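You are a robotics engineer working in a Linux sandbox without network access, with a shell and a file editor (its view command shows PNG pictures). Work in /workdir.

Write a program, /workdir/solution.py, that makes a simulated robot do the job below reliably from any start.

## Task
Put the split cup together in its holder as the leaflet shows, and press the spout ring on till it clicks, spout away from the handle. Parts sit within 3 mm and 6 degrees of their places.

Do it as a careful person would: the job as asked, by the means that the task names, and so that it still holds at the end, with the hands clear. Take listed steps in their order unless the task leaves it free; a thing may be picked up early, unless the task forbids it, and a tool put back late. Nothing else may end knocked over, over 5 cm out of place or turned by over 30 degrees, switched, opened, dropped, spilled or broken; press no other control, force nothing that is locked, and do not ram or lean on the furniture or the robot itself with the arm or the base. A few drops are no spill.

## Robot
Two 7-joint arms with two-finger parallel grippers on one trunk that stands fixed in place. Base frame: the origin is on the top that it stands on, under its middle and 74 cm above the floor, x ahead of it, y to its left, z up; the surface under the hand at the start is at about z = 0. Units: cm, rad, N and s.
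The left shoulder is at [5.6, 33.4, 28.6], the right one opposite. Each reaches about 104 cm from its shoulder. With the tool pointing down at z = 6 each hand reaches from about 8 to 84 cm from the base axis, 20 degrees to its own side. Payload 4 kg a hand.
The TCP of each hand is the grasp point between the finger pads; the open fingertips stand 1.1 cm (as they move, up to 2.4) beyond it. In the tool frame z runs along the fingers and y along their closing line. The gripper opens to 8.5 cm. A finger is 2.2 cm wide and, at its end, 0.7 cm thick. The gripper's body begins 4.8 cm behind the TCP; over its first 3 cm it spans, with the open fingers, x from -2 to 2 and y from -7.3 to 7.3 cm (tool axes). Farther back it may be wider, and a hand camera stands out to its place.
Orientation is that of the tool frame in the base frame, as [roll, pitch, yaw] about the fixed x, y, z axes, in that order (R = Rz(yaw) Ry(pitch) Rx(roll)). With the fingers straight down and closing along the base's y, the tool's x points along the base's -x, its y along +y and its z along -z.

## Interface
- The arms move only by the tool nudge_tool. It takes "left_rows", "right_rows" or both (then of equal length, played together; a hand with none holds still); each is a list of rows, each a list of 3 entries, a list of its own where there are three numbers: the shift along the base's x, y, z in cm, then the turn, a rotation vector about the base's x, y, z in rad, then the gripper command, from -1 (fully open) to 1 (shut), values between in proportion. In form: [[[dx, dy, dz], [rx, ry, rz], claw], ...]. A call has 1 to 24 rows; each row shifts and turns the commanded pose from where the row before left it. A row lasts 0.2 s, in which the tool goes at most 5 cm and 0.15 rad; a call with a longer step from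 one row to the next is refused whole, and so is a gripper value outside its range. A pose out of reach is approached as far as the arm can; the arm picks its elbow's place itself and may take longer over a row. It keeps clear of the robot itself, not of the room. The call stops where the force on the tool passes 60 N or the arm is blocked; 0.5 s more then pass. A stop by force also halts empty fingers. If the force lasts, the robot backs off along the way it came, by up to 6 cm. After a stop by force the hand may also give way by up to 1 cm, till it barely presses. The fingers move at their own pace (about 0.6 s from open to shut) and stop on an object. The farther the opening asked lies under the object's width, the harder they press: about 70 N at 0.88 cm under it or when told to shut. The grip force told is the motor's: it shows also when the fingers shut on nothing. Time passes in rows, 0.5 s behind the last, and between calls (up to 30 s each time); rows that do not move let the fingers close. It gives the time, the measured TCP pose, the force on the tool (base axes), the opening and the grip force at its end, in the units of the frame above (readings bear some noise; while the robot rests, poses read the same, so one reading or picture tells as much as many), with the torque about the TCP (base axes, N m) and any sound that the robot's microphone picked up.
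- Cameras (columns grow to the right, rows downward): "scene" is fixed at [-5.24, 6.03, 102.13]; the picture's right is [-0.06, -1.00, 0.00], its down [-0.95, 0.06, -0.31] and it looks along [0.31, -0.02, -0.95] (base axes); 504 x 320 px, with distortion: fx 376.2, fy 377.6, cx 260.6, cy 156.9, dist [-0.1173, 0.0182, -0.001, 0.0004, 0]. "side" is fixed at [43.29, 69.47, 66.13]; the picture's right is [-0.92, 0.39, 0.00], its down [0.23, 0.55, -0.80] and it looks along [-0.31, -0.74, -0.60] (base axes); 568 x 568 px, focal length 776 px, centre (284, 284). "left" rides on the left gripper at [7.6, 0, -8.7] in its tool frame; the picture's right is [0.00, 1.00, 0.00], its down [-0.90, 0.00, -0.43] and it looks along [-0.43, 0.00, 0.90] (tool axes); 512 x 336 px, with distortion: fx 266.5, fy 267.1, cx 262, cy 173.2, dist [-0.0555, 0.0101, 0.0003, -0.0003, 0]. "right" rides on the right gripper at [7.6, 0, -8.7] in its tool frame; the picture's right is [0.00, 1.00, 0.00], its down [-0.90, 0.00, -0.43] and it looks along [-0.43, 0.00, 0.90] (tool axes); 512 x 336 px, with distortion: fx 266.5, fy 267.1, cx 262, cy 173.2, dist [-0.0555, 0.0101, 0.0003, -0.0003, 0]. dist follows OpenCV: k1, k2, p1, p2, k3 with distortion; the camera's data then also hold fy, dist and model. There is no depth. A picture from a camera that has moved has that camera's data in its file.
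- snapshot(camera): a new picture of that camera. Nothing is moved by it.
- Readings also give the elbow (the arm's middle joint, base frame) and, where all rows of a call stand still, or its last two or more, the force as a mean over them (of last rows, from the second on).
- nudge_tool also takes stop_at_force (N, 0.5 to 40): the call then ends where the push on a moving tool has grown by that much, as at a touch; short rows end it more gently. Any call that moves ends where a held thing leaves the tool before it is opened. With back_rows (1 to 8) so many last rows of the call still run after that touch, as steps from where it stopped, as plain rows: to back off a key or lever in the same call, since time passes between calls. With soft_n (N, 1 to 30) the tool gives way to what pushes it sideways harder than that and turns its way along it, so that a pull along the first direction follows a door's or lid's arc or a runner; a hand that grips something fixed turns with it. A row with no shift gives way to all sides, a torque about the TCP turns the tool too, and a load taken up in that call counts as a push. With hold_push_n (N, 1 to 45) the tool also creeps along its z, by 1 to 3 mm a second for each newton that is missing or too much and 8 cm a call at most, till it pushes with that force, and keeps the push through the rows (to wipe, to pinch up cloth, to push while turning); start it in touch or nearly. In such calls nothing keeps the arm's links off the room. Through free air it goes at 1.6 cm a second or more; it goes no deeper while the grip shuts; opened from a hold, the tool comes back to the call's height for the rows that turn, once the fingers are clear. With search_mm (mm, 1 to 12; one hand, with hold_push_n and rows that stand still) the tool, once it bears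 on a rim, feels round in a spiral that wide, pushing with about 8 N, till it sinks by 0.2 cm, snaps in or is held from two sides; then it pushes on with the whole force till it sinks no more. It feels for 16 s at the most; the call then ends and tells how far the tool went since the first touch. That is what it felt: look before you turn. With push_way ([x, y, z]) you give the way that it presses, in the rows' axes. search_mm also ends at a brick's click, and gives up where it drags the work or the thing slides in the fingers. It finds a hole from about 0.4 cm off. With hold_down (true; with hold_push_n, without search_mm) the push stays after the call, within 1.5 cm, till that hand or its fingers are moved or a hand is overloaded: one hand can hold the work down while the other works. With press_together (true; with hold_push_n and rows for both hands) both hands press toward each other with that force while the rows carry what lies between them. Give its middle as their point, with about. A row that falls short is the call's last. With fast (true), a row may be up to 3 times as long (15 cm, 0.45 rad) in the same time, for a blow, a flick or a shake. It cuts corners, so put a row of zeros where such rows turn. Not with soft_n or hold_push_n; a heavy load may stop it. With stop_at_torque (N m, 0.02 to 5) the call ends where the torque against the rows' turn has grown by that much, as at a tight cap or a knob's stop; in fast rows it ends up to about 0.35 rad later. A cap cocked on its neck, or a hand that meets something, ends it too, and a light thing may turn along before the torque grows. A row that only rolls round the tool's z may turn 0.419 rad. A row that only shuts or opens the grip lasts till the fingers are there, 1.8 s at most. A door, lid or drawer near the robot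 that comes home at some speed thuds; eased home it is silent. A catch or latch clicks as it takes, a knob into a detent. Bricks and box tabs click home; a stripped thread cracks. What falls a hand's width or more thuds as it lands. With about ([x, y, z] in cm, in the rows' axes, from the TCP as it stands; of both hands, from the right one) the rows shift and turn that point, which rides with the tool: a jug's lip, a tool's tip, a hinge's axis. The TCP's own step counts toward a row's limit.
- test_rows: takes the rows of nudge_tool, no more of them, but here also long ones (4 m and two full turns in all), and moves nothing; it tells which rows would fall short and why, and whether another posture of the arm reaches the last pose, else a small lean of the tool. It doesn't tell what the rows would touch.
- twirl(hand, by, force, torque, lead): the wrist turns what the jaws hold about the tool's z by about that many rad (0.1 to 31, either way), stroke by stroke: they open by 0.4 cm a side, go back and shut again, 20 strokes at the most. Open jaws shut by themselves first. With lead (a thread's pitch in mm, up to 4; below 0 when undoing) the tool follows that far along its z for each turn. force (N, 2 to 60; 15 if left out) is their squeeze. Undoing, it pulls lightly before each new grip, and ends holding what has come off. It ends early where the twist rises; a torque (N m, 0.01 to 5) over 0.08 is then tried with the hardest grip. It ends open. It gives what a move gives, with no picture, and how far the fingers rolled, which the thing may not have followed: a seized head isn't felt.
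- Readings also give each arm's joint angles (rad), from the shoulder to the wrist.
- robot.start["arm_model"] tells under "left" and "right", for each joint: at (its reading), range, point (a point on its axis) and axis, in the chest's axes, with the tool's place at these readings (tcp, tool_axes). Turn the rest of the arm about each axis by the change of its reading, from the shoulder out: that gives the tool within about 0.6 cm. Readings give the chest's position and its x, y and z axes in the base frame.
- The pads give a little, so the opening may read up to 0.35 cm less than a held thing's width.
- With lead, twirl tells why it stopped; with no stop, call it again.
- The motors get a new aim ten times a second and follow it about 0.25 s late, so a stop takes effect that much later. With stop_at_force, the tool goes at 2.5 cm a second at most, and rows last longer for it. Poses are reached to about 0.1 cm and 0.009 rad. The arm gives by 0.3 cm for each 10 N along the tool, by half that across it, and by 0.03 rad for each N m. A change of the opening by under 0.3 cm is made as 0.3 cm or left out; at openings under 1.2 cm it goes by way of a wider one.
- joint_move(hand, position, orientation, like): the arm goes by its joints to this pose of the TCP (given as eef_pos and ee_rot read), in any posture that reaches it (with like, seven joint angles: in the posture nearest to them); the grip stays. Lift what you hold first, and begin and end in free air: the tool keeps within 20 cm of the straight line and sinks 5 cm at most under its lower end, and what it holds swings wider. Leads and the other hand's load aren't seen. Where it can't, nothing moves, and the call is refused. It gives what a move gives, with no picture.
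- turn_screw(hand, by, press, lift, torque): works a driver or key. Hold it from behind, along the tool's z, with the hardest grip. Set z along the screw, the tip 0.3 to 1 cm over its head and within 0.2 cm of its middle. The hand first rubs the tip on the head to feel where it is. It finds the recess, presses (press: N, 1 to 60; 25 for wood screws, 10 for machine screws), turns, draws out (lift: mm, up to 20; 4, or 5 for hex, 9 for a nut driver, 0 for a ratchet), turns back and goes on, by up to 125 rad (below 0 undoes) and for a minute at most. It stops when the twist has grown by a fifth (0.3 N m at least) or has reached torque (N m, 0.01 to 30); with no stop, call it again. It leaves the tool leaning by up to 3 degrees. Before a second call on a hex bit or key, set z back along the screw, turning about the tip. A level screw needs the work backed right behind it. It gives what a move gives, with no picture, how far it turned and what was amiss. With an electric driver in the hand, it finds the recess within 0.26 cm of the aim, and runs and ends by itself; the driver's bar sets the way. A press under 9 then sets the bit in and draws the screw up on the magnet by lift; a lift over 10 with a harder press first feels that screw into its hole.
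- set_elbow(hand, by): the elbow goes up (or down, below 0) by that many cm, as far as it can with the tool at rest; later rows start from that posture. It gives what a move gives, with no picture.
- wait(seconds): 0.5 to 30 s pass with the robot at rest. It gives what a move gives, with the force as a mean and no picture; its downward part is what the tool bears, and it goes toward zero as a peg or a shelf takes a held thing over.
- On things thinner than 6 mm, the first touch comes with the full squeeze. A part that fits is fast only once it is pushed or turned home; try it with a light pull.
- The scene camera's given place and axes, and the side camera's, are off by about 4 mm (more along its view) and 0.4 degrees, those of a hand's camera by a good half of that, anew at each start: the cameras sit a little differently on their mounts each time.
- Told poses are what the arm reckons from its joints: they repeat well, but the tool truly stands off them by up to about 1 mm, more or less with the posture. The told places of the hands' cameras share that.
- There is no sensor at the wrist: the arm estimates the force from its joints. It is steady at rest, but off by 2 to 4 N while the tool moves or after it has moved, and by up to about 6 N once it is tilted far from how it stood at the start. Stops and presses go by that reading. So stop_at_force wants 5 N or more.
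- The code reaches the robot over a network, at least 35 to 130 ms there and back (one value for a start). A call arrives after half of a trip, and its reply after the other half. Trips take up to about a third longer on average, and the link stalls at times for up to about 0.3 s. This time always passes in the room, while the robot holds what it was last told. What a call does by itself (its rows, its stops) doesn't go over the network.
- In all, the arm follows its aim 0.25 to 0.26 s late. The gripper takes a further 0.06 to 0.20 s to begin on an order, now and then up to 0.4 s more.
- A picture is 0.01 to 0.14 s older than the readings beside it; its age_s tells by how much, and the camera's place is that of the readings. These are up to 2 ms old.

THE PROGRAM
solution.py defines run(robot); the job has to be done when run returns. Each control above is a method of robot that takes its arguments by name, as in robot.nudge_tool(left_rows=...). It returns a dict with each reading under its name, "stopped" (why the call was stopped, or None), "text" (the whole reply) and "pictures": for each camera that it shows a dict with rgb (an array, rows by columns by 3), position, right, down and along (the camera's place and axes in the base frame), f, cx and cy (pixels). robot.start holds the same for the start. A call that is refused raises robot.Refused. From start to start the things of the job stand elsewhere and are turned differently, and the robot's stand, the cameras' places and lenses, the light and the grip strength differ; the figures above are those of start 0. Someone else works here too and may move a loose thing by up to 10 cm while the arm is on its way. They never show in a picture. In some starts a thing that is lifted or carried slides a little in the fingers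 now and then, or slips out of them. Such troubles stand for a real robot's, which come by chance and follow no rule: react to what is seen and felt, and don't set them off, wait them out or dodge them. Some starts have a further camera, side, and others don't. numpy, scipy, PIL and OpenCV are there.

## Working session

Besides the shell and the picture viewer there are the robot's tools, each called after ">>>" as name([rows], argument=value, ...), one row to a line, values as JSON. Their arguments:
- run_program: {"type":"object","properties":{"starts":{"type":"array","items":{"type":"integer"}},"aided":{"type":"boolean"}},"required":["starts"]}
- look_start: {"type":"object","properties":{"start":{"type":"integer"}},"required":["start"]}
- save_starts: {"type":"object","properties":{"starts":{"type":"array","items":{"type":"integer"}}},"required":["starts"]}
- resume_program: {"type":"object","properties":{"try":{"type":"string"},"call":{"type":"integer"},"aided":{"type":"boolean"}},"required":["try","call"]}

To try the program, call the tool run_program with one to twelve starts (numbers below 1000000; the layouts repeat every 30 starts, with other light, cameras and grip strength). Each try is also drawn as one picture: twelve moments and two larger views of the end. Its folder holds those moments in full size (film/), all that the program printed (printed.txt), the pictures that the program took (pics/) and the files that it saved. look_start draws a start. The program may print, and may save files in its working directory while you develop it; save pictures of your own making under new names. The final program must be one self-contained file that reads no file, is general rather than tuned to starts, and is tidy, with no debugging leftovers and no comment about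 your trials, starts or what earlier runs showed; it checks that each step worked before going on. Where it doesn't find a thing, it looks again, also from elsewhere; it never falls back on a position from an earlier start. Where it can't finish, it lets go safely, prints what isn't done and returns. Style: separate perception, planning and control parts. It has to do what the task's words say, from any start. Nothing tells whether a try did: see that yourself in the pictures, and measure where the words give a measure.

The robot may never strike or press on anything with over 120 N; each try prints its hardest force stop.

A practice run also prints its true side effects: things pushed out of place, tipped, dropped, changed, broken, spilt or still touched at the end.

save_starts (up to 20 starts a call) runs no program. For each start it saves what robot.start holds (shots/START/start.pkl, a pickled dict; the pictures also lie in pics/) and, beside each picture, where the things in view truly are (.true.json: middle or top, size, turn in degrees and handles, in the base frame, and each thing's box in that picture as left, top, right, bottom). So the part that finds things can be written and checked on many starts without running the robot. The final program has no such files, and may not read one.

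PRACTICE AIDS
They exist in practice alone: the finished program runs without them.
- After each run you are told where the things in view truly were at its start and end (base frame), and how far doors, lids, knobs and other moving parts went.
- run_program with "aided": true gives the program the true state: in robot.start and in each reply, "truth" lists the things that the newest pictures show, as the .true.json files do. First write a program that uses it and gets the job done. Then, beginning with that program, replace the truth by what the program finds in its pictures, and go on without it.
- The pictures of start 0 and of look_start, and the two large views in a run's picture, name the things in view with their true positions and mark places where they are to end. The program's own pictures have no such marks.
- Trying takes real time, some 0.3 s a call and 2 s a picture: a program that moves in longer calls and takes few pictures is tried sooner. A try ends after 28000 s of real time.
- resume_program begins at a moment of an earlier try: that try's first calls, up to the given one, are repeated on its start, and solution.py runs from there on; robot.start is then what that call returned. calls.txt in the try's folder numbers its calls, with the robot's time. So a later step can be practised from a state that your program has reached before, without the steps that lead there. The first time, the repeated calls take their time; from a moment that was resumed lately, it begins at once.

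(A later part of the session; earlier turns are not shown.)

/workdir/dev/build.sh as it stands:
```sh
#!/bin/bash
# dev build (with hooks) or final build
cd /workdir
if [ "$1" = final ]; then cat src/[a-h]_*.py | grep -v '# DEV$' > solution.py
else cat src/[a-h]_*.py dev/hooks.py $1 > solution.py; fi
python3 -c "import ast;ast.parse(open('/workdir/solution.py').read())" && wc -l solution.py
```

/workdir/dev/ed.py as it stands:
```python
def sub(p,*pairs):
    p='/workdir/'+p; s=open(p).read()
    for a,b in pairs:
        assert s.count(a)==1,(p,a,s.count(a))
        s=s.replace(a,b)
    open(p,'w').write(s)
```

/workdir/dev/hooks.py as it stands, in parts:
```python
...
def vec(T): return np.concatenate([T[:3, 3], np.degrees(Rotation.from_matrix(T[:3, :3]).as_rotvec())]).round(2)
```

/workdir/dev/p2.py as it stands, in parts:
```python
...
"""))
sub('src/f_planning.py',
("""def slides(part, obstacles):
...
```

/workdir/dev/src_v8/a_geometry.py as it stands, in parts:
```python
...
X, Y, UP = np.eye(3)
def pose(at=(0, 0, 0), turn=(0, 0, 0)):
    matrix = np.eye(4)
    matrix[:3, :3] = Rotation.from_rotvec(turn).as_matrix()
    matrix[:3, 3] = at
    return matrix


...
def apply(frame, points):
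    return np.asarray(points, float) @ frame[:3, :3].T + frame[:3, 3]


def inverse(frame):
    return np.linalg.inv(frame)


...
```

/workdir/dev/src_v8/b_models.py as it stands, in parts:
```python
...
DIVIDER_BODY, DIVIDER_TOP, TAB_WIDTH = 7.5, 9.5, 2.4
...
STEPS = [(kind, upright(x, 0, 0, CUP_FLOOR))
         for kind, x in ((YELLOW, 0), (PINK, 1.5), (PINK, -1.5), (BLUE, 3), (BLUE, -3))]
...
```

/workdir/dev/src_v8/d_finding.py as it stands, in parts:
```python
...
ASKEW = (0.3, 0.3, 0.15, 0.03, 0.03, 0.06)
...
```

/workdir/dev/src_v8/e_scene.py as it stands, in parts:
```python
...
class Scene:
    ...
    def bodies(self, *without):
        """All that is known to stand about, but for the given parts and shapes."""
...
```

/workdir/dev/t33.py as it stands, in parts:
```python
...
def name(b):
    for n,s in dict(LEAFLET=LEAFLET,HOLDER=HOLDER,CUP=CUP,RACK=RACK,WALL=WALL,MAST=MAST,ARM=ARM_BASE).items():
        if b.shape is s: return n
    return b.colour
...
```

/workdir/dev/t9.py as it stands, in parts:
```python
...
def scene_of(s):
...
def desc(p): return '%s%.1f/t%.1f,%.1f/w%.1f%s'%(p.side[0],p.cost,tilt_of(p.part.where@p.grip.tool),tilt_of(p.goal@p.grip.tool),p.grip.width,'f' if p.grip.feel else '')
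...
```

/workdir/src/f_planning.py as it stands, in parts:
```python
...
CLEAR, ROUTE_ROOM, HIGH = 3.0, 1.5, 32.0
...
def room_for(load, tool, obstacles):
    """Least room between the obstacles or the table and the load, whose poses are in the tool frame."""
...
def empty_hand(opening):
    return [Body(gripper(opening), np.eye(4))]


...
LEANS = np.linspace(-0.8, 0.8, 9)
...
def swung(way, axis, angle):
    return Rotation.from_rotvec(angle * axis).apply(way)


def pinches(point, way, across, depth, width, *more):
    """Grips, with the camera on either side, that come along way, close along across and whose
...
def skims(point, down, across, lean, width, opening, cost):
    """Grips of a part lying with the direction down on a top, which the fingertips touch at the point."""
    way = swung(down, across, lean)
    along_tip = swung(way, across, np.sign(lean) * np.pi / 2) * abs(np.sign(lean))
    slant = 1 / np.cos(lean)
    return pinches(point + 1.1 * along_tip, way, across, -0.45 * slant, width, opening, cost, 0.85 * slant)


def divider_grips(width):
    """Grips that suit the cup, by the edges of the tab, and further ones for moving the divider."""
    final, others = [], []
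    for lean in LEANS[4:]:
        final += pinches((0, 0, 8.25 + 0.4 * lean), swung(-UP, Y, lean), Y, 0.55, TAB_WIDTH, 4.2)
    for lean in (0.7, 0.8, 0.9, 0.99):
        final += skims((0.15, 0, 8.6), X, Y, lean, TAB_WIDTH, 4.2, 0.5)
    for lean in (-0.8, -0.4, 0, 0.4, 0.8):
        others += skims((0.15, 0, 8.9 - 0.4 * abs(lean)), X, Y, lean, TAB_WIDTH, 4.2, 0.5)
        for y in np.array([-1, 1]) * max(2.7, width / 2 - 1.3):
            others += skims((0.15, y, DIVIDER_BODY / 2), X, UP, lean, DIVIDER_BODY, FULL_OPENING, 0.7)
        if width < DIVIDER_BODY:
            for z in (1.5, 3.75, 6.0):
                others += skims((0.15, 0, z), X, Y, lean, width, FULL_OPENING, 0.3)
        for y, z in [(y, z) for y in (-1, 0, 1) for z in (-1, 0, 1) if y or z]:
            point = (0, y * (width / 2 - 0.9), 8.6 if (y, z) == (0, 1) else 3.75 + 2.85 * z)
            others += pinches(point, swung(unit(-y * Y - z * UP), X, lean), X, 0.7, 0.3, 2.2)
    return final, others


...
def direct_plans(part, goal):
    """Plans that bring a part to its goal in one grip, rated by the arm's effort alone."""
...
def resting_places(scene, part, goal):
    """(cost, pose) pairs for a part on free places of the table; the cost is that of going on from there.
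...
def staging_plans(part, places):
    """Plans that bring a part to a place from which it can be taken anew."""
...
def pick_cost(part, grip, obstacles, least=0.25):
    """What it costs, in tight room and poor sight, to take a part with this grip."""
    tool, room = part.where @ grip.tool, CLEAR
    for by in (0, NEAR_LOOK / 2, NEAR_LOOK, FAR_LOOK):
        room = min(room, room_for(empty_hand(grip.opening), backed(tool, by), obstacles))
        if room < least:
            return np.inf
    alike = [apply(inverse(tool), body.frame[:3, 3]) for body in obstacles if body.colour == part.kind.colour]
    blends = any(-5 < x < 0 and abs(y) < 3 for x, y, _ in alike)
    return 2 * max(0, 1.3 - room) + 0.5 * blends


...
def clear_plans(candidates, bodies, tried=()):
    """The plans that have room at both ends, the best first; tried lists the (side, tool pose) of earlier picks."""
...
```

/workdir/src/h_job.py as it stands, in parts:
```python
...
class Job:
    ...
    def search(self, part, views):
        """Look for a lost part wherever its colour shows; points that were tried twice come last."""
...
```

View /workdir/runs/038_start216/film.png

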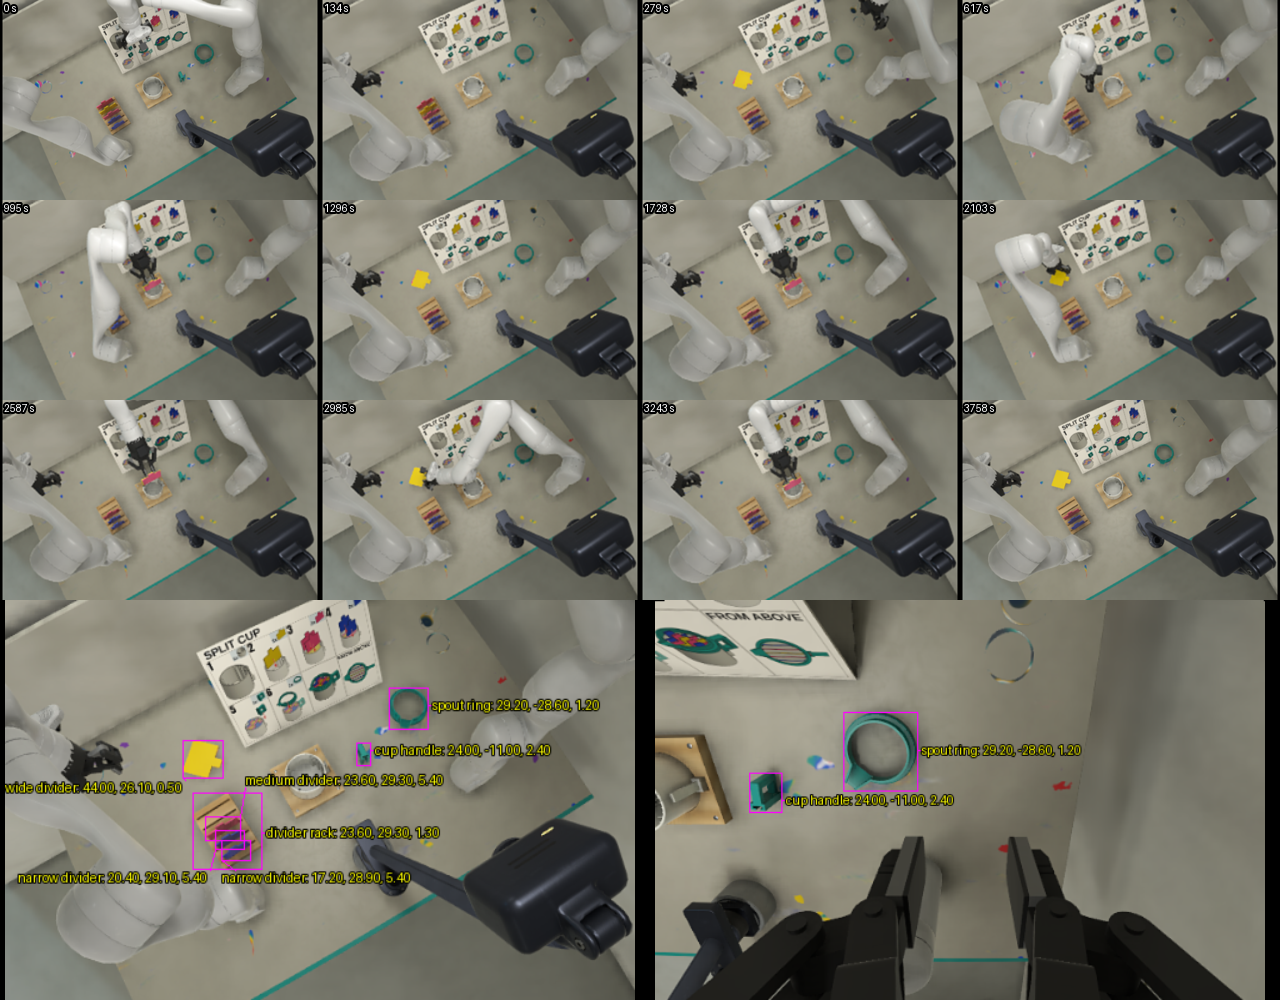

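```bash
cd /workdir; cp /tmp/a.txt /tmp/a0.txt; (cd dev; python3 t9.py $(seq 0 29) | sed 's/ [0-9.]*$//' > /tmp/before.txt); cat > /tmp/p.py <<'E'
from ed import sub
sub('src/f_planning.py',
('''    """What it costs, in tight room and poor sight, to take a part with this grip."""
    tool, room = part.where @ grip.tool, CLEAR
''','''    """What it costs, in tight room and poor sight, to take a part with this grip and nothing else with it."""
    tool, room = part.where @ grip.tool, CLEAR
'''),
('''    alike = [apply(inverse(tool)''','''    if room_for(empty_hand(grip.width), tool, obstacles) < least / 2:
        return np.inf
    alike = [apply(inverse(tool)'''),
('''    for lean in (-0.8, -0.4, 0, 0.4, 0.8):
        others += skims((0.15, 0, 8.9''','''    for lean in (-0.8, -0.4, 0, 0.4, 0.8):
        others += pinches((0, 0, 9.0 + 0.4 * abs(lean)), swung(-UP, Y, lean), Y, 0.55, TAB_WIDTH, 4.2, 0.5)
        others += skims((0.15, 0, 8.9'''))
E
PYTHONPATH=dev python3 /tmp/p.py; cd dev; python3 t9.py $(seq 0 29) | sed 's/ [0-9.]*$//' > /tmp/after.txt; diff /tmp/before.txt /tmp/after.txt; cat > t35.py <<'E'
from t9 import *
sc=scene_of(6); ps=sc.parts
p=ps[0]; p.where=pose((27.22,28.86,2.51),np.radians([-31.46,-2.89,-169.22])); p.play=ASKEW
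goal=sc.cup@STEPS[0][1]
print([vec(q.where) for q in ps[1:3]])
for pl in islice(clear_plans(direct_plans(p,goal),sc.bodies()),4): print('direct',desc(pl),vec(pl.grip.tool))
for pl in islice(clear_plans(staging_plans(p,resting_places(sc,p,goal)),sc.bodies()),6): print('stage',desc(pl),vec(pl.grip.tool))
E
python3 t35.py
```

```text
[array([  23.6,   29.3,    0.6,   -0. ,   -0. , -176. ]), array([  30. ,   29.7,    0.6,   -0. ,   -0. , -176. ])]
stage l12.8/t0.4,0.9/w2.4 [  0.     0.    10.91   0.   180.     0.  ]
stage l12.8/t0.4,0.9/w2.4 [  0.     0.    10.91   0.   180.     0.  ]
stage l12.8/t0.4,0.9/w2.4 [  0.     0.    10.91   0.   180.     0.  ]
stage l12.8/t0.4,0.9/w2.4 [  0.     0.    10.91   0.   180.     0.  ]
stage l13.3/t0.4,0.9/w2.4 [  0.     0.    10.91   0.   180.     0.  ]
stage l13.3/t0.4,0.9/w2.4 [  0.     0.    10.91   0.   180.     0.  ]
```

```bash
cd /workdir; cat > /tmp/p.py <<'E'
from ed import sub
sub('src/f_planning.py',
('''        others += pinches((0, 0, 9.0 + 0.4 * abs(lean)), swung(-UP, Y, lean), Y, 0.55, TAB_WIDTH, 4.2, 0.5)
''',''),
('''    for lean in LEANS[4:]:
        final += pinches((0, 0, 8.25 + 0.4 * lean), swung(-UP, Y, lean), Y, 0.55, TAB_WIDTH, 4.2)
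''','''    for lean, (z, cost) in product(LEANS[4:], ((8.25, 0.0), (9.0, 2.5))):
        final += pinches((0, 0, z + 0.4 * lean), swung(-UP, Y, lean), Y, 0.55, TAB_WIDTH, 4.2, cost)
'''))
E
PYTHONPATH=dev python3 /tmp/p.py; cd dev; python3 t9.py $(seq 0 29) | sed 's/ [0-9.]*$//' > /tmp/after.txt; diff /tmp/before.txt /tmp/after.txt; python3 t35.py; cd ..; for s in 212 215 226 222 223 185 206 187; do echo == $s; dev/lg.sh 038_start$s 190 | grep -E "^(PLAN|TROUBLE|PARKFAIL|RELINE)"; grep -c leant runs/038_start$s/log.txt; done | cut -c1-190 | sed -E 's/\[[^]]*\] grip/grip/' | head -150
```

```text
[array([  23.6,   29.3,    0.6,   -0. ,   -0. , -176. ]), array([  30. ,   29.7,    0.6,   -0. ,   -0. , -176. ])]
direct l3.8/t0.2,0.2/w2.4 [   0.38    0.     10.95   -0.   -168.54   -0.  ]
direct l3.9/t0.4,0.0/w2.4 [  0.     0.    10.91   0.   180.     0.  ]
direct l3.9/t0.4,0.0/w2.4 [  0.     0.    10.91   0.   180.     0.  ]
direct l4.0/t0.4,0.0/w2.4 [  0.     0.    10.91   0.   180.     0.  ]
stage l13.2/t0.2,0.9/w2.4 [   0.38    0.     10.95   -0.   -168.54   -0.  ]
stage l14.8/t0.4,0.9/w2.4 [  0.     0.    10.91   0.   180.     0.  ]
stage l14.8/t0.4,0.9/w2.4 [  0.     0.    10.91   0.   180.     0.  ]
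stage l14.8/t0.4,0.9/w2.4 [  0.     0.    10.91   0.   180.     0.  ]
stage l14.8/t0.4,0.9/w2.4 [  0.     0.    10.91   0.   180.     0.  ]
stage l15.3/t0.4,0.9/w2.4 [  0.     0.    10.91   0.   180.     0.  ]
== 212
PLAN right 0.23 yellow divider grip 2.4 4.2 0.0 tilt 0.2 0.2 to [19.9  5.   5.8]
PLAN right 0.28 pink divider grip 2.4 4.2 0.0 tilt 0.2 0.2 to [21.4  5.   5.8]
TROUBLE DROPPED
PLAN left 4.22 pink divider grip 0.0 0.0 0.0 tilt 0.0 0.0 to [ 9.6 -9.6  1.2]
PLAN left 2.08 pink divider grip 0.0 0.0 0.0 tilt 0.0 0.0 to [  9.8 -11.    1.3]
PLAN left -1.78 pink divider grip 0.0 0.0 0.0 tilt 0.45 0.45 to [  9.7 -11.4   1.3]
PLAN left -1.08 pink divider grip 0.0 0.0 0.0 tilt 0.45 0.45 to [  9.7 -11.3   1.4]
PLAN right 7.59 pink divider grip 7.5 8.5 0.9 tilt 0.12 0.4 to [ 38.  -28.    0.2]
TROUBLE the right hand was stopped: stopped in row 2 (right hand): the force on the tool changed by as much as was asked; the commanded pose now lies on the row's line, as far along as the t
PLAN left -0.4 pink divider grip 0.0 0.0 0.0 tilt 0.45 0.45 to [14.9 -7.7  1.2]
PLAN left -1.82 pink divider grip 0.0 0.0 0.0 tilt 0.45 0.45 to [12.7 -8.9  1.2]
PLAN right 0.77 pink divider grip 2.4 4.2 0.0 tilt 0.2 0.2 to [21.4  5.   5.8]
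PLAN left 7.18 pink divider grip 7.5 8.5 0.8 tilt 0.0 0.0 to [34.  38.   0.2]
TROUBLE the fingers did not close on the pink divider as they should
PLAN right 6.69 pink divider grip 7.5 8.5 0.8 tilt 0.0 0.0 to [ 38.  -28.    0.2]
TROUBLE DROPPED
PLAN left 6.03 pink divider grip 7.5 8.5 0.8 tilt 0.0 0.0 to [34.  38.   0.2]
PLAN right 4.57 pink divider grip 2.4 4.2 1.2 tilt 0.8 0.77 to [18.4  5.   5.8]
PLAN right 0.76 blue divider grip 2.4 4.2 0.0 tilt 0.4 0.4 to [22.9  5.   5.8]
PLAN right 1.19 blue divider grip 2.4 4.2 0.0 tilt 0.4 0.4 to [16.9  5.   5.8]
PLAN left 2.7 handle grip 1.45 4.0 0.0 tilt 0.2 0.2 to [19.9 -2.3  5.2]
TROUBLE DROPPED
PLAN right 7.82 handle grip 4.8 6.6 0.9 tilt 0.53 0.85 to [33.8 37.5  3. ]
PLAN left 5.7 handle grip 4.38 6.18 0.9 tilt 0.42 0.85 to [ 45.9 -31.9   2.6]
PARKFAIL True
PLAN right 5.18 handle grip 4.38 6.18 1.2 tilt 0.81 0.77 to [ 46.  -32.    2.4]
PLAN right 0.0 handle grip 1.45 4.0 0.0 tilt 0.0 0.0 to [19.9 -2.3  5.2]
PLAN left 0.0 spout ring grip 0.4 2.2 0.0 tilt 0.0 0.0 to [19.9  5.9  9.2]
0
== 215
PLAN left 0.16 yellow divider grip 2.4 4.2 0.0 tilt 0.2 0.2 to [30.  -0.   5.7]
PLAN left 0.0 pink divider grip 2.4 4.2 0.0 tilt 0.01 0.0 to [31.5 -0.   5.7]
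PLAN left 0.16 pink divider grip 2.4 4.2 0.0 tilt 0.2 0.2 to [28.5 -0.   5.7]
TROUBLE DROPPED
PLAN left 1.35 pink divider grip 2.4 4.2 1.5 tilt 0.2 0.58 to [28.5 -0.   5.7]
PLAN right 0.6 blue divider grip 2.4 4.2 0.0 tilt 0.2 0.2 to [33.  -0.   5.7]
TROUBLE DROPPED
PLAN right 5.43 blue divider grip 6.9 8.5 0.8 tilt 0.27 0.0 to [ 46.  -26.    0.2]
TROUBLE the blue divider slipped out of the fingers
PLAN left 0.48 blue divider grip 2.4 4.2 0.0 tilt 0.19 0.2 to [33.  -0.   5.7]
PLAN left 4.41 blue divider grip 2.4 4.2 1.2 tilt 0.8 0.77 to [27.  -0.   5.7]
PLAN left 2.12 handle grip 1.45 2.8 0.0 tilt 0.2 0.2 to [30.  -7.3  5.2]
TROUBLE DROPPED
PLAN left 4.17 handle grip 4.38 6.18 1.2 tilt 0.81 0.77 to [ 32.  -20.    2.4]
PLAN right 0.02 handle grip 1.45 4.0 0.0 tilt 0.0 0.0 to [30.  -7.3  5.2]
PLAN left 0.75 spout ring grip 0.4 2.2 0.0 tilt 0.0 0.0 to [30.   0.8  9.2]
TROUBLE the spout ring slipped out of the fingers
PLAN left 0.53 spout ring grip 0.4 2.2 0.0 tilt 0.0 0.0 to [30.   0.8  9.2]
TROUBLE the spout ring slipped out of the fingers
PLAN left 0.65 spout ring grip 0.4 2.2 0.0 tilt 0.2 0.2 to [30.   0.8  9.2]
TROUBLE the spout ring is not where it was
PLAN left 0.24 spout ring grip 0.4 2.2 0.0 tilt 0.0 0.0 to [30.   0.8  9.2]
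TROUBLE the spout ring slipped out of the fingers
PLAN left 0.16 spout ring grip 0.4 2.2 0.0 tilt 0.0 0.0 to [30.   0.8  9.2]
0
== 226
PLAN right 0.0 yellow divider grip 2.4 4.2 0.0 tilt 0.0 0.0 to [25.  -5.   5.7]
PLAN right 0.0 pink divider grip 2.4 4.2 0.0 tilt 0.0 0.0 to [26.5 -5.   5.7]
PLAN right 0.0 pink divider grip 2.4 4.2 0.0 tilt 0.01 0.0 to [23.5 -5.   5.7]
PLAN right 0.05 blue divider grip 2.4 4.2 0.0 tilt 0.0 0.0 to [28.  -5.   5.7]
TROUBLE DROPPED
PLAN right 0.04 blue divider grip 2.4 4.2 0.0 tilt 0.01 0.0 to [28.  -5.   5.7]
PLAN right 0.16 blue divider grip 2.4 4.2 0.0 tilt 0.2 0.2 to [22.  -5.   5.7]
TROUBLE DROPPED
PLAN left 7.18 blue divider grip 6.9 8.5 0.9 tilt 0.28 0.4 to [34.  36.   0.2]
PLAN right 4.42 blue divider grip 2.4 4.2 1.2 tilt 0.8 0.77 to [22.  -5.   5.7]
TROUBLE the blue divider is not where it was
PLAN right 4.38 blue divider grip 2.4 4.2 1.2 tilt 0.8 0.77 to [22.  -5.   5.7]
TROUBLE the blue divider slipped out of the fingers
PLAN left 4.56 blue divider grip 2.4 4.2 1.1 tilt 0.7 0.87 to [22.  -5.   5.7]
TROUBLE the blue divider slipped out of the fingers
PLAN left 6.11 blue divider grip 7.5 8.5 0.8 tilt 0.0 0.0 to [46.  26.   0.2]
PLAN left 4.38 blue divider grip 2.4 4.2 1.1 tilt 0.7 0.87 to [22.  -5.   5.7]
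PLAN left 0.48 handle grip 1.45 2.8 0.0 tilt 0.0 0.0 to [ 25.  -12.3   5.2]
TROUBLE DROPPED
PLAN left 2.47 handle grip 1.45 4.0 0.0 tilt 0.77 0.8 to [46.  26.   2.4]
TROUBLE the handle slipped out of the fingers
PLAN left 4.3 handle grip 1.45 4.0 0.0 tilt 0.35 0.85 to [46.  26.4  3. ]
PLAN left 0.0 handle grip 1.45 4.0 0.0 tilt 0.0 0.0 to [ 25.  -12.3   5.2]
PLAN right 0.6 spout ring grip 0.4 2.2 0.0 tilt 0.2 0.2 to [25.  -4.1  9.2]
TROUBLE the spout ring slipped out of the fingers
PLAN right 1.12 spout ring grip 0.4 2.2 0.0 tilt 0.2 0.2 to [25.  -4.1  9.2]
0
== 222
PLAN left 0.17 yellow divider grip 2.4 4.2 0.0 tilt 0.2 0.2 to [30.  -0.   5.7]
PLAN left 0.37 pink divider grip 2.4 4.2 0.0 tilt 0.0 0.0 to [31.5  0.   5.7]
TROUBLE DROPPED
PLAN left 0.6 pink divider grip 2.4 4.2 0.0 tilt 0.2 0.2 to [31.5  0.   5.7]
PLAN left 6.19 pink divider grip 7.5 8.5 0.8 tilt 0.0 0.0 to [42.  24.   0.2]
TROUBLE DROPPED
PLAN left 6.19 pink divider grip 7.5 8.5 0.8 tilt 0.0 0.0 to [42.  24.   0.2]
TROUBLE the pink divider slipped out of the fingers
PLAN left 6.23 pink divider grip 7.5 8.5 0.8 tilt 0.0 0.0 to [42.  24.   0.2]
PLAN right 4.52 pink divider grip 2.4 4.2 1.4 tilt 0.9 0.67 to [28.5 -0.   5.7]
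PLAN left 0.73 blue divider grip 2.4 4.2 0.0 tilt 0.4 0.4 to [33.   0.   5.7]
PLAN left 1.32 blue divider grip 2.4 4.2 0.0 tilt 0.4 0.4 to [27.  -0.   5.7]
PLAN left 4.26 handle grip 1.45 2.8 0.0 tilt 0.4 0.4 to [30.  -7.3  5.1]
TROUBLE the handle slipped out of the fingers
PLAN left 4.08 handle grip 4.38 6.18 1.2 tilt 0.81 0.77 to [42.  24.   2.4]
PLAN left 0.0 handle grip 1.45 4.0 0.0 tilt 0.0 0.0 to [30.  -7.3  5.1]
TROUBLE the handle slipped out of the fingers
PLAN left 5.46 handle grip 4.38 6.18 0.9 tilt 0.42 0.85 to [41.9 23.9  2.6]
PLAN right 0.18 handle grip 1.45 4.0 0.0 tilt 0.2 0.2 to [30.  -7.3  5.1]
PLAN left 0.29 spout ring grip 0.4 2.2 0.0 tilt 0.0 0.0 to [30.   0.8  9.1]
0
== 223
PLAN left 0.16 yellow divider grip 2.4 4.2 0.0 tilt 0.2 0.2 to [30.1  5.   5.7]
PLAN right 0.15 pink divider grip 2.4 4.2 0.0 tilt 0.19 0.2 to [31.6  5.   5.7]
TROUBLE DROPPED
PLAN left 0.31 pink divider grip 2.4 4.2 0.0 tilt 0.2 0.2 to [31.6  5.   5.7]
PLAN left 7.06 pink divider grip 2.4 4.2 0.8 tilt 0.0 0.0 to [34.  42.   0.2]
PLAN left 4.97 pink divider grip 2.4 4.2 1.4 tilt 0.9 0.67 to [28.6  5.   5.7]
PLAN left 0.64 blue divider grip 2.4 4.2 0.0 tilt 0.4 0.4 to [33.1  5.   5.7]
TROUBLE DROPPED
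PLAN right 19.8 blue divider grip 0.3 2.2 0.0 tilt 0.43 0.85 to [ 51.1 -29.1   3.9]
PLAN right 0.82 blue divider grip 2.4 4.2 0.0 tilt 0.4 0.4 to [33.1  5.   5.7]
PLAN right 5.4 blue divider grip 6.9 8.5 0.8 tilt 0.0 0.0 to [ 52.  -30.    0.2]
PLAN left 4.55 blue divider grip 2.4 4.2 1.4 tilt 0.9 0.67 to [27.1  5.1  5.7]
PLAN right 0.16 handle grip 4.38 6.2 0.0 tilt 0.2 0.2 to [ 52.  -30.    2.4]
TROUBLE DROPPED
PLAN left 7.43 handle grip 4.8 6.6 0.8 tilt 0.13 0.85 to [ 51.6 -29.6   2.5]
TROUBLE the handle slipped out of the fingers
PLAN right 5.71 handle grip 4.38 6.18 0.9 tilt 0.42 0.85 to [ 52.  -30.1   2.6]
PLAN right 0.0 handle grip 1.45 4.0 0.0 tilt 0.0 0.0 to [30.1 -2.3  5.1]
PLAN left 0.69 spout ring grip 0.4 2.2 0.0 tilt 0.0 0.0 to [30.1  5.9  9.1]
TROUBLE DROPPED
PLAN left 0.53 spout ring grip 0.4 2.2 0.0 tilt 0.0 0.0 to [30.1  5.9  9.1]
0
== 185
PLAN left 0.16 yellow divider grip 2.4 4.2 0.0 tilt 0.2 0.2 to [30.   0.1  5.8]
TROUBLE DROPPED
PLAN left 6.5 yellow divider grip 7.5 8.5 0.9 tilt 0.12 0.4 to [ 32.  -20.    0.2]
PLAN right 4.71 yellow divider grip 2.4 4.2 1.2 tilt 0.8 0.77 to [30.   0.1  5.8]
TROUBLE the yellow divider is not where it was
PLAN right 4.56 yellow divider grip 2.4 4.2 1.2 tilt 0.8 0.77 to [30.   0.1  5.8]
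PLAN left 0.0 pink divider grip 2.4 4.2 0.0 tilt 0.01 0.0 to [31.5  0.1  5.8]
TROUBLE DROPPED
PLAN left 0.16 pink divider grip 2.4 4.2 0.0 tilt 0.2 0.2 to [31.5  0.1  5.8]
PLAN left 7.46 pink divider grip 7.5 8.5 0.8 tilt 0.0 0.0 to [ 32.  -20.    0.2]
TROUBLE the left hand was stopped: stopped in row 7 (left hand): the held thing left the tool; the commanded pose is now the measured one
PLAN right 6.83 pink divider grip 7.5 8.5 0.8 tilt 0.0 0.0 to [ 32.  -20.    0.2]
PLAN right 4.62 pink divider grip 2.4 4.2 1.2 tilt 0.8 0.77 to [28.5  0.1  5.8]
PLAN right 0.64 blue divider grip 2.4 4.2 0.0 tilt 0.2 0.2 to [33.   0.1  5.8]
PLAN left 0.45 blue divider grip 2.4 4.2 0.0 tilt 0.2 0.2 to [27.   0.1  5.8]
PLAN left 2.08 handle grip 1.45 2.8 0.0 tilt 0.2 0.2 to [30.  -7.2  5.2]
PLAN left 0.78 spout ring grip 0.4 2.2 0.0 tilt 0.2 0.2 to [30.   0.9  9.2]
0
== 206
PLAN right 0.16 yellow divider grip 2.4 4.2 0.0 tilt 0.2 0.2 to [15.   0.   5.8]
```

```bash
cd /workdir; grep -H "FOUND spout ring" runs/0{2,3}*/log.txt | python3 -c "
import sys,re,numpy as np
from scipy.spatial.transform import Rotation as R
for l in sys.stdin:
    v=np.array(re.search(r'\[(.*)\]',l).group(1).split(),float); m=l.split()[3]
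    t=np.degrees(np.arccos(R.from_rotvec(np.radians(v[3:])).as_matrix()[2,2]))
    if t>8 or not 7.6<v[2]<8.3: print(l.split('/')[1],m,v[:3],round(t))
"; grep -c "TROUBLE.*ring slipped" runs/0{2,3}*/log.txt | grep -v ":0"
```

```text
021_start73 0.76 [ 33.54 -19.52   0.1 ] 0
021_start73 0.74 [ 33.32 -16.49   0.09] 0
021_start73 0.04 [26.93  2.03  6.11] 85
021_start73 0.02 [ 25.09 -23.51  11.57] 107
021_start73 0.07 [ 34.94 -22.22   1.98] 93
021_start73 0.86 [32.83  4.14  4.66] 166
021_start73 0.84 [32.84  4.13  4.72] 167
021_start73 0.85 [32.83  4.14  4.71] 167
021_start73 0.86 [32.83  4.15  4.66] 166
021_start74 0.78 [ 10.51 -10.6   -0.05] 0
021_start83 0.8 [ 27.89 -29.46   0.08] 0
021_start83 0.77 [25.88  5.09  8.35] 9
025_start97 0.83 [ 28.46 -29.31   0.12] 0
027_start111 0.77 [ 3.111e+01 -3.585e+01  1.000e-02] 0
027_start114 0.72 [ 4.214e+01 -1.838e+01 -2.000e-02] 0
027_start133 0.77 [ 34.53 -13.69   0.09] 0
028_start140 0.73 [33.05 -3.84 -0.04] 0
028_start146 0.77 [ 26.45 -21.07   0.14] 0
028_start146 0.75 [ 24.91 -14.08   0.14] 0
028_start152 0.69 [25.37 -8.58 -0.  ] 0
028_start155 0.79 [ 14.54 -14.05  -0.07] 0
028_start167 0.75 [ 3.364e+01 -2.878e+01 -1.000e-02] 0
032_start170 0.73 [ 3.29e+01 -3.42e+00  2.00e-02] 0
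032_start174 0.75 [ 33.19 -20.97   0.08] 0
032_start181 0.77 [ 17.45 -20.35   0.06] 0
033_start140 0.73 [33.09 -3.52 -0.05] 0
033_start188 0.83 [  5.14 -15.91   0.03] 0
033_start194 0.73 [ 19.38 -11.68   0.  ] 0
034_start313 0.74 [ 27.87 -15.37   0.06] 0
034_start320 0.78 [36.78 -6.13 -0.08] 0
035_start301 0.79 [ 25.46 -15.58  -0.09] 0
036_start328 0.66 [ 3.025e+01 -2.482e+01 -1.000e-02] 0
037_start221 0.85 [20.07 -3.6   4.3 ] 52
037_start221 0.85 [20.83 -1.71  4.6 ] 58
038_start196 0.77 [ 2.781e+01 -2.860e+01 -2.000e-02] 0
038_start215 0.68 [ 11.36 -17.48  -0.04] 0
038_start215 0.65 [ 11.16 -17.5   -0.04] 0
038_start215 0.65 [ 1.427e+01 -1.064e+01 -1.000e-02] 0
038_start215 0.65 [14.73 -6.99  0.04] 0
038_start223 0.76 [ 34.12 -17.04  -0.19] 0
038_start226 0.8 [ 25.58 -33.32  -0.05] 0
runs/021_start73/log.txt:2
runs/025_start97/log.txt:1
runs/034_start320/log.txt:1
runs/035_start301/log.txt:1
runs/036_start328/log.txt:1
runs/037_start221/log.txt:1
runs/038_start215/log.txt:3
runs/038_start226/log.txt:1
```

```bash
cd /workdir; cp -r src dev/src_v9; cat src/c_vision.py; sed -n 1,150p src/d_finding.py
```

```text
# =====================================================================================
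# Perception
# =====================================================================================

# Middle and half width of the hue in degrees, then least and most saturation. Yellow and teal pale in glare.
COLOURS = {"wood": [(32, 17, 0.15, 0.56)], "yellow": [(43, 18, 0.55, 2), (60, 10, 0.33, 2)],
           "pink": [(348, 30, 0.33, 2)], "blue": [(238, 24, 0.34, 2)],
           "teal": [(177, 17, 0.33, 2), (184, 15, 0.23, 2)]}

# Pixels between samples across an edge; the power that keeps a blurred edge in its place.
STEP, GAMMA = 0.5, 1.35


def ramp(values, middle, width):
    return np.clip((values - middle) / width + 0.5, 0, 1)


def balanced(rgb):
    """The picture with the colour cast taken out, so that the table is grey."""
    image = rgb.astype(np.float32) + 4
    pixels = image[::4, ::4].reshape(-1, 3)
    usable = (pixels.min(1) > 50) & (pixels.max(1) < 254)
    if usable.sum() < 100:
        return image
    chroma = np.log(pixels[usable] / pixels[usable][:, 1:2])
    chroma = chroma[np.abs(chroma).max(1) < max(0.4, np.median(np.abs(chroma).max(1)))]
    counts, reds, blues = np.histogram2d(chroma[:, 0], chroma[:, 2], 40, [(-0.4, 0.4)] * 2)
    red, blue = np.unravel_index(cv2.GaussianBlur(counts, (0, 0), 1.0).argmax(), counts.shape)
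    return image / np.exp([reds[red] + 0.01, 0, blues[blue] + 0.01]).astype(np.float32)


class View:
    """One picture, with its camera's lens and place."""

    def __init__(self, picture, tool=None, opening=None):
        self.image = balanced(picture["rgb"])
        self.focal = np.array([picture["f"], picture.get("fy", picture["f"])])
        self.centre = np.array([picture["cx"], picture["cy"]])
        self.lens = np.array(picture.get("dist", np.zeros(5)), float)
        self.told = np.eye(4)
        axes = np.column_stack([picture["right"], picture["down"], picture["along"]])
        self.told[:3, :3] = Rotation.from_matrix(axes).as_matrix()
        self.told[:3, 3] = picture["position"]
        self.camera, self.tool = self.told, tool
        self.fingers = [] if tool is None else [Body(Shape(finger_solids(opening), 5), tool)]
        self._hsv = cv2.cvtColor(cv2.GaussianBlur(self.image, (0, 0), 0.5) / 255, cv2.COLOR_RGB2HSV)
        self._maps = {}

    def correct(self, mount):
        """Allow for how the camera truly sits on its mount."""
        self.camera = self.told @ mount
        return self

    def colour(self, name):
        """How much each pixel has the named colour, from 0 to 1."""
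        if name not in self._maps:
            hue, saturation, value = cv2.split(self._hsv)
            self._maps[name] = ramp(value, 0.07, 0.04) * np.max(
                [ramp(-np.abs((hue - middle + 180) % 360 - 180), -half, 8) * ramp(-saturation, -most, 0.1)
                 * ramp(saturation, least, 0.4 * min(least, 0.35)) for middle, half, least, most in COLOURS[name]], 0)
        return self._maps[name]

    def pixels(self, local):
        """Pixels of points given in the camera's frame."""
        depth = np.maximum(local[..., 2], 1e-3)
        x, y = np.clip(local[..., 0] / depth, -1.6, 1.6), np.clip(local[..., 1] / depth, -1.6, 1.6)
        k1, k2, p1, p2, k3 = self.lens
        r2 = x * x + y * y
        scale = 1 + r2 * (k1 + r2 * (k2 + r2 * k3))
        bent = np.stack([x * scale + 2 * p1 * x * y + p2 * (r2 + 2 * x * x),
                         y * scale + p1 * (r2 + 2 * y * y) + 2 * p2 * x * y], -1)
        return bent * self.focal + self.centre

    def project(self, points):
        return self.pixels(apply(inverse(self.camera), points))

    def on_level(self, pixels, height):
        """The points at this height that the pixels show, and their depths."""
        matrix = np.array([[self.focal[0], 0, self.centre[0]], [0, self.focal[1], self.centre[1]], [0, 0, 1]])
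        rays = cv2.undistortPoints(np.reshape(pixels, (-1, 1, 2)).astype(float), matrix, self.lens)[:, 0]
        rays = np.column_stack([rays, np.ones(len(rays))]) @ self.camera[:3, :3].T
        depths = (height - self.camera[2, 3]) / np.minimum(rays[:, 2], -1e-3)
        return self.camera[:3, 3] + rays * depths[:, None], depths

    def inside(self, pixels, border=0):
        size = np.array(self.image.shape[1::-1])
        return np.all((pixels >= border) & (pixels <= size - 1 - border), -1)

    def unhidden(self, points, others=(), colour=None):
        """Which points have no finger or other body before them, and not that colour right behind."""
        nearest, blends = np.full(len(points), np.inf), np.zeros(len(points), bool)
        for margin, group in ((0.3, self.fingers), (0.15, others)):
            for body in group:
                back = inverse(body.frame)
                hit = body.shape.first_hit(apply(back, self.camera[:3, 3]), apply(back, points), margin)
                blends[hit < nearest] = colour is not None and body.colour == colour
                nearest = np.minimum(nearest, hit)
        return (nearest > 1) & ~blends

    def shows(self, body, others):
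        """The share of a body's visible edges that have its colour just inside them."""
        shape = body.shape
        points = apply(body.frame, shape.points - 0.17 * unit(shape.normals_a + shape.normals_b))
        pixels = self.project(points)
        pixels = pixels[self.inside(pixels) & self.unhidden(points, others)]
        return sample(self.colour(body.colour), pixels[None]).mean() if len(pixels) > 8 else 0.0


def sample(image, pixels):
    pixels = pixels.astype(np.float32)
    return cv2.remap(image, pixels[..., 0], pixels[..., 1], cv2.INTER_LINEAR,
                     borderMode=cv2.BORDER_REPLICATE)


def steepest_fall(profiles, allowed):
    """Index, with a fraction, and size of the steepest fall in each row."""
    offsets = np.arange(-4, 5)
    kernel = (-offsets * np.exp(-0.5 * (offsets * STEP / 0.6) ** 2)).astype(np.float32)
    fall = cv2.filter2D(profiles.astype(np.float32), -1, kernel[None] / kernel[:4].sum(),
                        borderType=cv2.BORDER_REPLICATE)
    peak = np.zeros(fall.shape, bool)
    peak[:, 1:-1] = (fall[:, 1:-1] >= fall[:, :-2]) & (fall[:, 1:-1] > fall[:, 2:])
    merit = fall * peak * allowed
    best = np.clip(merit.argmax(1), 1, fall.shape[1] - 2)
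    rows = np.arange(len(fall))
    before, at, after = (fall[rows, best + k] for k in (-1, 0, 1))
    fraction = np.clip(0.5 * (before - after) / np.minimum(before - 2 * at + after, -1e-9), -0.5, 0.5)
    return best + fraction, np.where(merit.max(1) > 0, at, 0)


class Outline:
    """The silhouette of a coloured shape."""

    def __init__(self, shape, colour, others=()):
        self.shape, self.colour, self.others = shape, colour, others

    def edges(self, view, eye):
        return self.shape.outline(eye, 1 / view.focal[0])

    def locate(self, view, lines, offsets, reach):
        """Along each line of pixels, where the colour ends, and whether it clearly does."""
        rows = np.arange(len(lines))[:, None]
        kernel = np.array([[1, 1, 1, 1, 0, 0, 0, -1, -1, -1, -1]], np.float32) / 4
        drop = cv2.filter2D(sample(view.colour(self.colour), lines), -1, kernel,
                            borderType=cv2.BORDER_REPLICATE)
        rough = (drop * (np.abs(offsets) <= reach) * (1 - 0.4 * (offsets / reach) ** 2)).argmax(1)
        rough = np.clip(rough, 6, len(offsets) - 7)[:, None]
        colours = 255 * (sample(view.image, lines) / 255) ** GAMMA
        inner = colours[rows, rough + np.arange(-6, -3)].mean(1)
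        outer = unit(colours[rows, rough + np.arange(4, 7)].mean(1) + 2.5)
        own = unit(inner - np.sum(inner * outer, 1, keepdims=True) * outer)
        near = np.abs(np.arange(len(offsets)) - rough) <= 4
        index, size = steepest_fall(np.sum(colours * own[:, None], 2), near)
        return offsets[0] + index * STEP, (drop[rows, rough][:, 0] > 0.4) & (size > 1.0)


class Rim:
    """The middle line of the cup's rim, which is lighter than what lies to either side."""

    def __init__(self, others=()):
        self.others, self.colour = others, None

    def edges(self, view, eye):
        radial = revolve([(1, 0)], np.arange(180) * 2 * np.pi / 180)
        return radial * RIM_MIDDLE + UP * CUP_RIM, np.cross(UP, radial), radial

    def locate(self, view, lines, offsets, reach):
        light = sample(view.image, lines).min(2)
        kernel = np.array([[-1, -1, -1, 0, 0, 2, 2, 2, 0, 0, -1, -1, -1]], np.float32)
        ridge = cv2.filter2D(light, -1, kernel, borderType=cv2.BORDER_REPLICATE)
        crest = (ridge * (np.abs(offsets) <= reach) * (1 - 0.4 * (offsets / reach) ** 2)).argmax(1)
        steps = np.arange(len(offsets)) - crest[:, None]
        outer, fall = steepest_fall(light, (steps >= 0) & (steps <= 6))
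        inner, rise = steepest_fall(-light, (steps <= 0) & (steps >= -6))
        return offsets[0] + (inner + outer) / 2 * STEP, np.minimum(rise, fall) > 0.04 * light.max(1)


class Match:
    """A model's edge points, each paired with the edge found beside it in a picture."""

    def __init__(self, model, view, frame, camera, reach):
        self.view = view
        to_camera = inverse(camera) @ frame
        points, tangents, out = model.edges(view, inverse(to_camera)[:3, 3])
        at, ahead, outside = (view.pixels(apply(to_camera, points + 0.02 * way))
                              for way in (0, tangents, out))
        normals = unit((ahead - at)[:, ::-1] * [1, -1])
        normals *= np.sign(np.sum(normals * (outside - at), 1))[:, None]
        seen = view.inside(at, 4)
        seen[seen] = view.unhidden(apply(view.camera @ to_camera, points[seen]), model.others, model.colour)
        points, at, normals = points[seen], at[seen], normals[seen]
        self.expected = len(points)
        shift, found = np.zeros(0), np.zeros(0, bool)
        if self.expected:
            offsets = np.arange(-reach - 3, reach + 3.01, STEP)
            lines = at[:, None] + offsets[None, :, None] * normals[:, None]
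            shift, found = model.locate(view, lines, offsets, reach)
        self.points, self.normals = points[found], normals[found]
        self.targets = at[found] + shift[found, None] * self.normals

    def errors(self, frame, camera):
        at = self.view.pixels(apply(inverse(camera) @ frame, self.points))
        return np.sum((at - self.targets) * self.normals, 1)


class Fit:
    """Numbers that make models' edges fall on the pictures' edges.

    items are (model, view) pairs; place(x) gives a (model pose, camera pose) pair for each.
    spread says how far from zero each number is expected to lie. Afterwards x holds the numbers,
    support the share of each item's edge points that was confirmed and count their number.
    """

    def __init__(self, items, place, spread, reaches=(8, 5, 3, 2, 2), start=None):
        spread = np.asarray(spread, float)
        self.x = np.zeros(len(spread)) if start is None else np.array(start, float)
        for reach in reaches:
            self.matches = [Match(model, view, *poses, reach)
                            for (model, view), poses in zip(items, place(self.x))]
            for scale in (reach / 2, reach / 3, reach / 4, reach / 5):
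                self._descend(place, spread, scale)
        self.places = place(self.x)
        self.count = np.array([np.sum(np.abs(match.errors(*poses)) < 1.0)
                               for match, poses in zip(self.matches, self.places)])
        self.expected = np.array([match.expected for match in self.matches])
        self.support = self.count / np.maximum(self.expected, 1)

    def _errors(self, places):
        return np.concatenate([match.errors(*poses) for match, poses in zip(self.matches, places)])

    def _descend(self, place, spread, scale):
        errors = self._errors(place(self.x))
        slopes = np.column_stack([(self._errors(place(self.x + 1e-4 * axis)) - errors) / 1e-4
                                  for axis in np.eye(len(self.x))])
        weights = 1 / (1 + (errors / scale) ** 2) ** 2 / max(1.0, scale) ** 2
        stiffness = slopes.T @ (slopes * weights[:, None]) + np.diag(spread ** -2)
        self.x = self.x - np.linalg.solve(stiffness, slopes.T @ (weights * errors) + self.x / spread ** 2)


# --- Finding things anywhere on the table. ---------------------------------------------

TABLE_LOW, TABLE_HIGH = np.array([-3.0, -SIDE_LIMIT]), np.array([72.0, SIDE_LIMIT])

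# How far a thing's shift and turn may be from what is expected.
ON_TABLE = (1.0, 1.0, 0.05, 1e-3, 1e-3, 0.15)
IN_RACK = (0.3, 0.3, 0.05, 0.02, 0.02, 0.05)
ASKEW = (0.3, 0.3, 0.15, 0.03, 0.03, 0.06)
IN_CUP = (0.1, 0.1, 0.1, 0.004, 0.004, 0.03)

# Coloured spots of the leaflet's print: along its y, and up the sheet.
LEAFLET_SPOTS = {"teal": [(12.7, 10.4), (12.7, 8.8), (11.2, 13.4), (5.3, 7.5), (7.3, 9.0), (-4.3, 7.1),
                          (-1.2, 8.3), (-7.2, 8.6), (-9.1, 8.9), (-11.3, 6.6), (-17.4, 6.6), (-14.4, 3.8),
                          (-14.4, 9.4)],
                 "yellow": [(6.0, 21.2), (4.2, 22.3)], "pink": [(-4.0, 21.5), (-6.0, 22.0)],
                 "blue": [(-14.2, 21.8), (-15.6, 20.6)]}


def on_table(points):
    return np.all((points[:, :2] > TABLE_LOW) & (points[:, :2] < TABLE_HIGH), 1)


def leaflet_match(views, places, blur):
    """How well the print is seen for each (x, y, yaw) of the leaflet."""
    cos, sin = np.cos(places[:, 2:]), np.sin(places[:, 2:])
    total = np.zeros(len(places))
    for colour, spots in LEAFLET_SPOTS.items():
        x, y, z = np.array([LEAFLET_SLOPE * up + (0, along, 0) for along, up in spots]).T
        points = np.stack([places[:, :1] + cos * x - sin * y, places[:, 1:2] + sin * x + cos * y,
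                           z + 0 * cos], -1)
        for view in views:
            spread = blur * view.focal[0] / view.camera[2, 3]
            seen = np.sqrt(cv2.GaussianBlur(view.colour(colour), (0, 0), spread).clip(0))
            pixels = view.project(points)
            total += np.sum((sample(seen, pixels) - 0.2) * view.inside(pixels), 1)
    return total


def find_leaflet(views):
    def best_of(xs, ys, yaws, blur):
        places = np.stack(np.meshgrid(xs, ys, yaws), -1).reshape(-1, 3)
        match = leaflet_match(views, places, blur)
        return places[match.argmax()], match.max()

    (x, y, yaw), _ = best_of(np.arange(20, 70, 1.4), np.arange(-35, 35, 1.4), np.arange(-0.6, 0.61, 0.1), 0.8)
    steps = np.linspace(-1, 1, 11)
    (x, y, yaw), match = best_of(x + 1.5 * steps, y + 1.5 * steps, yaw + 0.12 * steps, 0.35)
    return upright(x, y, yaw) if match > 5 else None


def patches(view, colour, height, least_area, others):
    """Patches of a colour over the table: middle point, pixels a cm and half size in pixels."""
    _, _, stats, _ = cv2.connectedComponentsWithStats(
        cv2.morphologyEx((view.colour(colour) > 0.5).astype(np.uint8), cv2.MORPH_CLOSE, np.ones((3, 3))))
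    if len(stats) < 2:
        return []
    halves = stats[1:, 2:4] / 2
    points, depths = view.on_level(stats[1:, :2] + halves - 0.5, height)
    scales = view.focal[0] / depths
    keep = (stats[1:, 4] / scales ** 2 > least_area) & view.unhidden(points, others) & on_table(points)
    return list(zip(points[keep], scales[keep], halves[keep]))


def slide_outline(view, shape, frame, tint, scale, half):
    """The best level shift of a placed shape's outline over a colour map, and its contrast."""
    points, _, out = shape.outline(apply(inverse(frame), view.camera[:3, 3]), 1 / view.focal[0])
    middle = apply(frame, shape.middle)
    centre = view.project(middle)
    offset = max(0.28, 1.4 / scale)
    inner, outer = (view.project(apply(frame, points + side * offset * out)) - centre for side in (-1, 1))
    if len(points) < 10 or np.abs(outer).max() > 300:
        return 0.0, frame
    radius = np.abs(np.vstack([inner, outer])).max(0).astype(int) + 2
    kernel = np.zeros(2 * radius[::-1] + 1, np.float32)
    for pixels, sign in ((inner, 1), (outer, -1)):
        np.add.at(kernel, tuple((pixels + radius).round().astype(int).T[::-1]), sign / len(points))
    play = (np.abs(half - radius) + 1.5 * scale).astype(int)
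    window = cv2.getRectSubPix(tint, tuple(2 * (radius + play) + 1), tuple(centre))
    _, contrast, _, best = cv2.minMaxLoc(cv2.matchTemplate(window, kernel, cv2.TM_CCORR))
    found, _ = view.on_level(centre + best - play, middle[2])
    return contrast, shifted(frame, found[0] - middle)


def guess_poses(view, shape, colour, rests, others, near=None):
    """(contrast, pose) guesses for a shape that rests in one of these poses, shifted over the table."""
    guesses = []
    middle = shape.middle
    least_area = 0.07 * np.prod(np.sort(shape.high - shape.low)[1:])
    for point, scale, half in patches(view, colour, apply(rests[0], middle)[2], least_area, others):
        if near is not None and np.linalg.norm(point[:2] - near[:2]) > 16:
            continue
        tint = cv2.GaussianBlur(view.colour(colour), (0, 0), max(0.6, 0.15 * scale))
        for rest in rests:
            frame = shifted(rest, (point - apply(rest, middle)) * (1, 1, 0))
            guesses.append(slide_outline(view, shape, frame, tint, scale, half))
    return guesses


def turned(rest, span=2 * np.pi, step=0.175):
    count = int(round(span / step))
    return [upright(0, 0, span * n / count) @ rest for n in range(count)]


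def best_distinct(rated, count, alike):
    """The best (merit, pose) pairs, leaving out those that are like a better one."""
    kept = []
    for merit, frame in sorted(rated, key=lambda pair: -pair[0]):
        if len(kept) < count and not any(alike(frame, other) for _, other in kept):
            kept.append((merit, frame))
    return kept


def fit_pose(models, views, frame, spread=ON_TABLE, reaches=(5, 3, 2)):
    """Shift and turn a thing to fit the views: the share of its edges found, and its pose."""
    items = [(model, view) for model in models for view in views]

    def place(x):
        moved = nudged(frame, x)
        return [(moved, view.camera) for _, view in items]

    fit = Fit(items, place, spread, reaches)
    return fit.count.sum() / max(fit.expected.sum(), 40), fit.places[0][0]


def find_resting(views, shape, colour, rests, others, near=None):
    """(merit, pose) pairs for a shape on the table, the best first."""
    guesses = [guess for view in views for guess in guess_poses(view, shape, colour, rests, others, near)]
    guesses = best_distinct([guess for guess in guesses if guess[0] > 0.2], 8, lambda a, b: are_close(a, b, 2, 0.4))
    fits = [fit_pose([Outline(shape, colour, others)], views, frame) for _, frame in guesses]
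    return best_distinct(fits, 3, lambda a, b: gap_between(a, b)[0] < 1.5)


def spout_aligned(views, ring, others):
    """The ring's pose turned about its axis to where the views show the spout, if they do."""
    probes = [(x, y, 2.0) for x, y in ((-0.7, -6.1), (0.7, -6.1), (-0.6, -6.7), (0.6, -6.7),
                                       (-1.8, -6.2), (1.8, -6.2), (-1.45, -6.9), (1.45, -6.9))]
    frames = [ring @ turn for turn in turned(np.eye(4), step=0.035)]
    points = np.vstack([apply(frame, probes) for frame in frames])
    contrast = np.zeros(len(frames))
    for view in views:
        pixels = view.project(points)
        seen = view.inside(pixels) & view.unhidden(points, others, RING.colour)
        tints = (sample(view.colour(RING.colour), pixels[None])[0] - 0.5) * seen
        contrast += tints.reshape(-1, 8) @ np.repeat([0.25, -0.25], 4)
    contrast = gaussian_filter(contrast, 1.0, mode="wrap")
    log("SPOUT", round(contrast.max(), 2), "at", np.degrees(wrap(0.035 * contrast.argmax())).round(), "here", round(contrast[0], 2))  # DEV
    return frames[contrast.argmax()] if contrast.max() > 0.55 else ring
```

```bash
cd /workdir; dev/build.sh final; cat > dev/unused.py <<'E'
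import ast,re,collections
src=open('/workdir/solution.py').read(); tree=ast.parse(src)
words=collections.Counter(re.findall(r'[A-Za-z_]\w*',src))
for n in ast.walk(tree):
    if isinstance(n,(ast.FunctionDef,ast.ClassDef)) and words[n.name]<2 and not n.name.startswith('__'): print('unused def',n.name)
    if isinstance(n,(ast.Import,ast.ImportFrom)):
        for a in n.names:
            if words[(a.asname or a.name)]<2: print('unused import',a.name)
for n in tree.body:
    if isinstance(n,ast.Assign):
        for t in ast.walk(n):
            if isinstance(t,ast.Name) and isinstance(t.ctx,ast.Store) and words[t.id]<2: print('unused name',t.id)
for f in ast.walk(tree):
    if isinstance(f,ast.FunctionDef):
        st={t.id for t in ast.walk(f) if isinstance(t,ast.Name) and isinstance(t.ctx,ast.Store)}|{a.arg for a in f.args.args}
        ld={t.id for t in ast.walk(f) if isinstance(t,ast.Name) and isinstance(t.ctx,ast.Load)}
        if st-ld-{'_','self'}: print('unused local',f.name,st-ld-{'_','self'})
for i,l in enumerate(src.split('\n')):
    if len(l)>120 or re.search(r'\blog\(|\bvec\(|DEV|truth|open\(',l): print(i+1,l[:140])
E
python3 dev/unused.py
```

```text
2145 solution.py
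unused def run
unused local edges {'view', 'eye'}
365     chroma = np.log(pixels[usable] / pixels[usable][:, 1:2])
```

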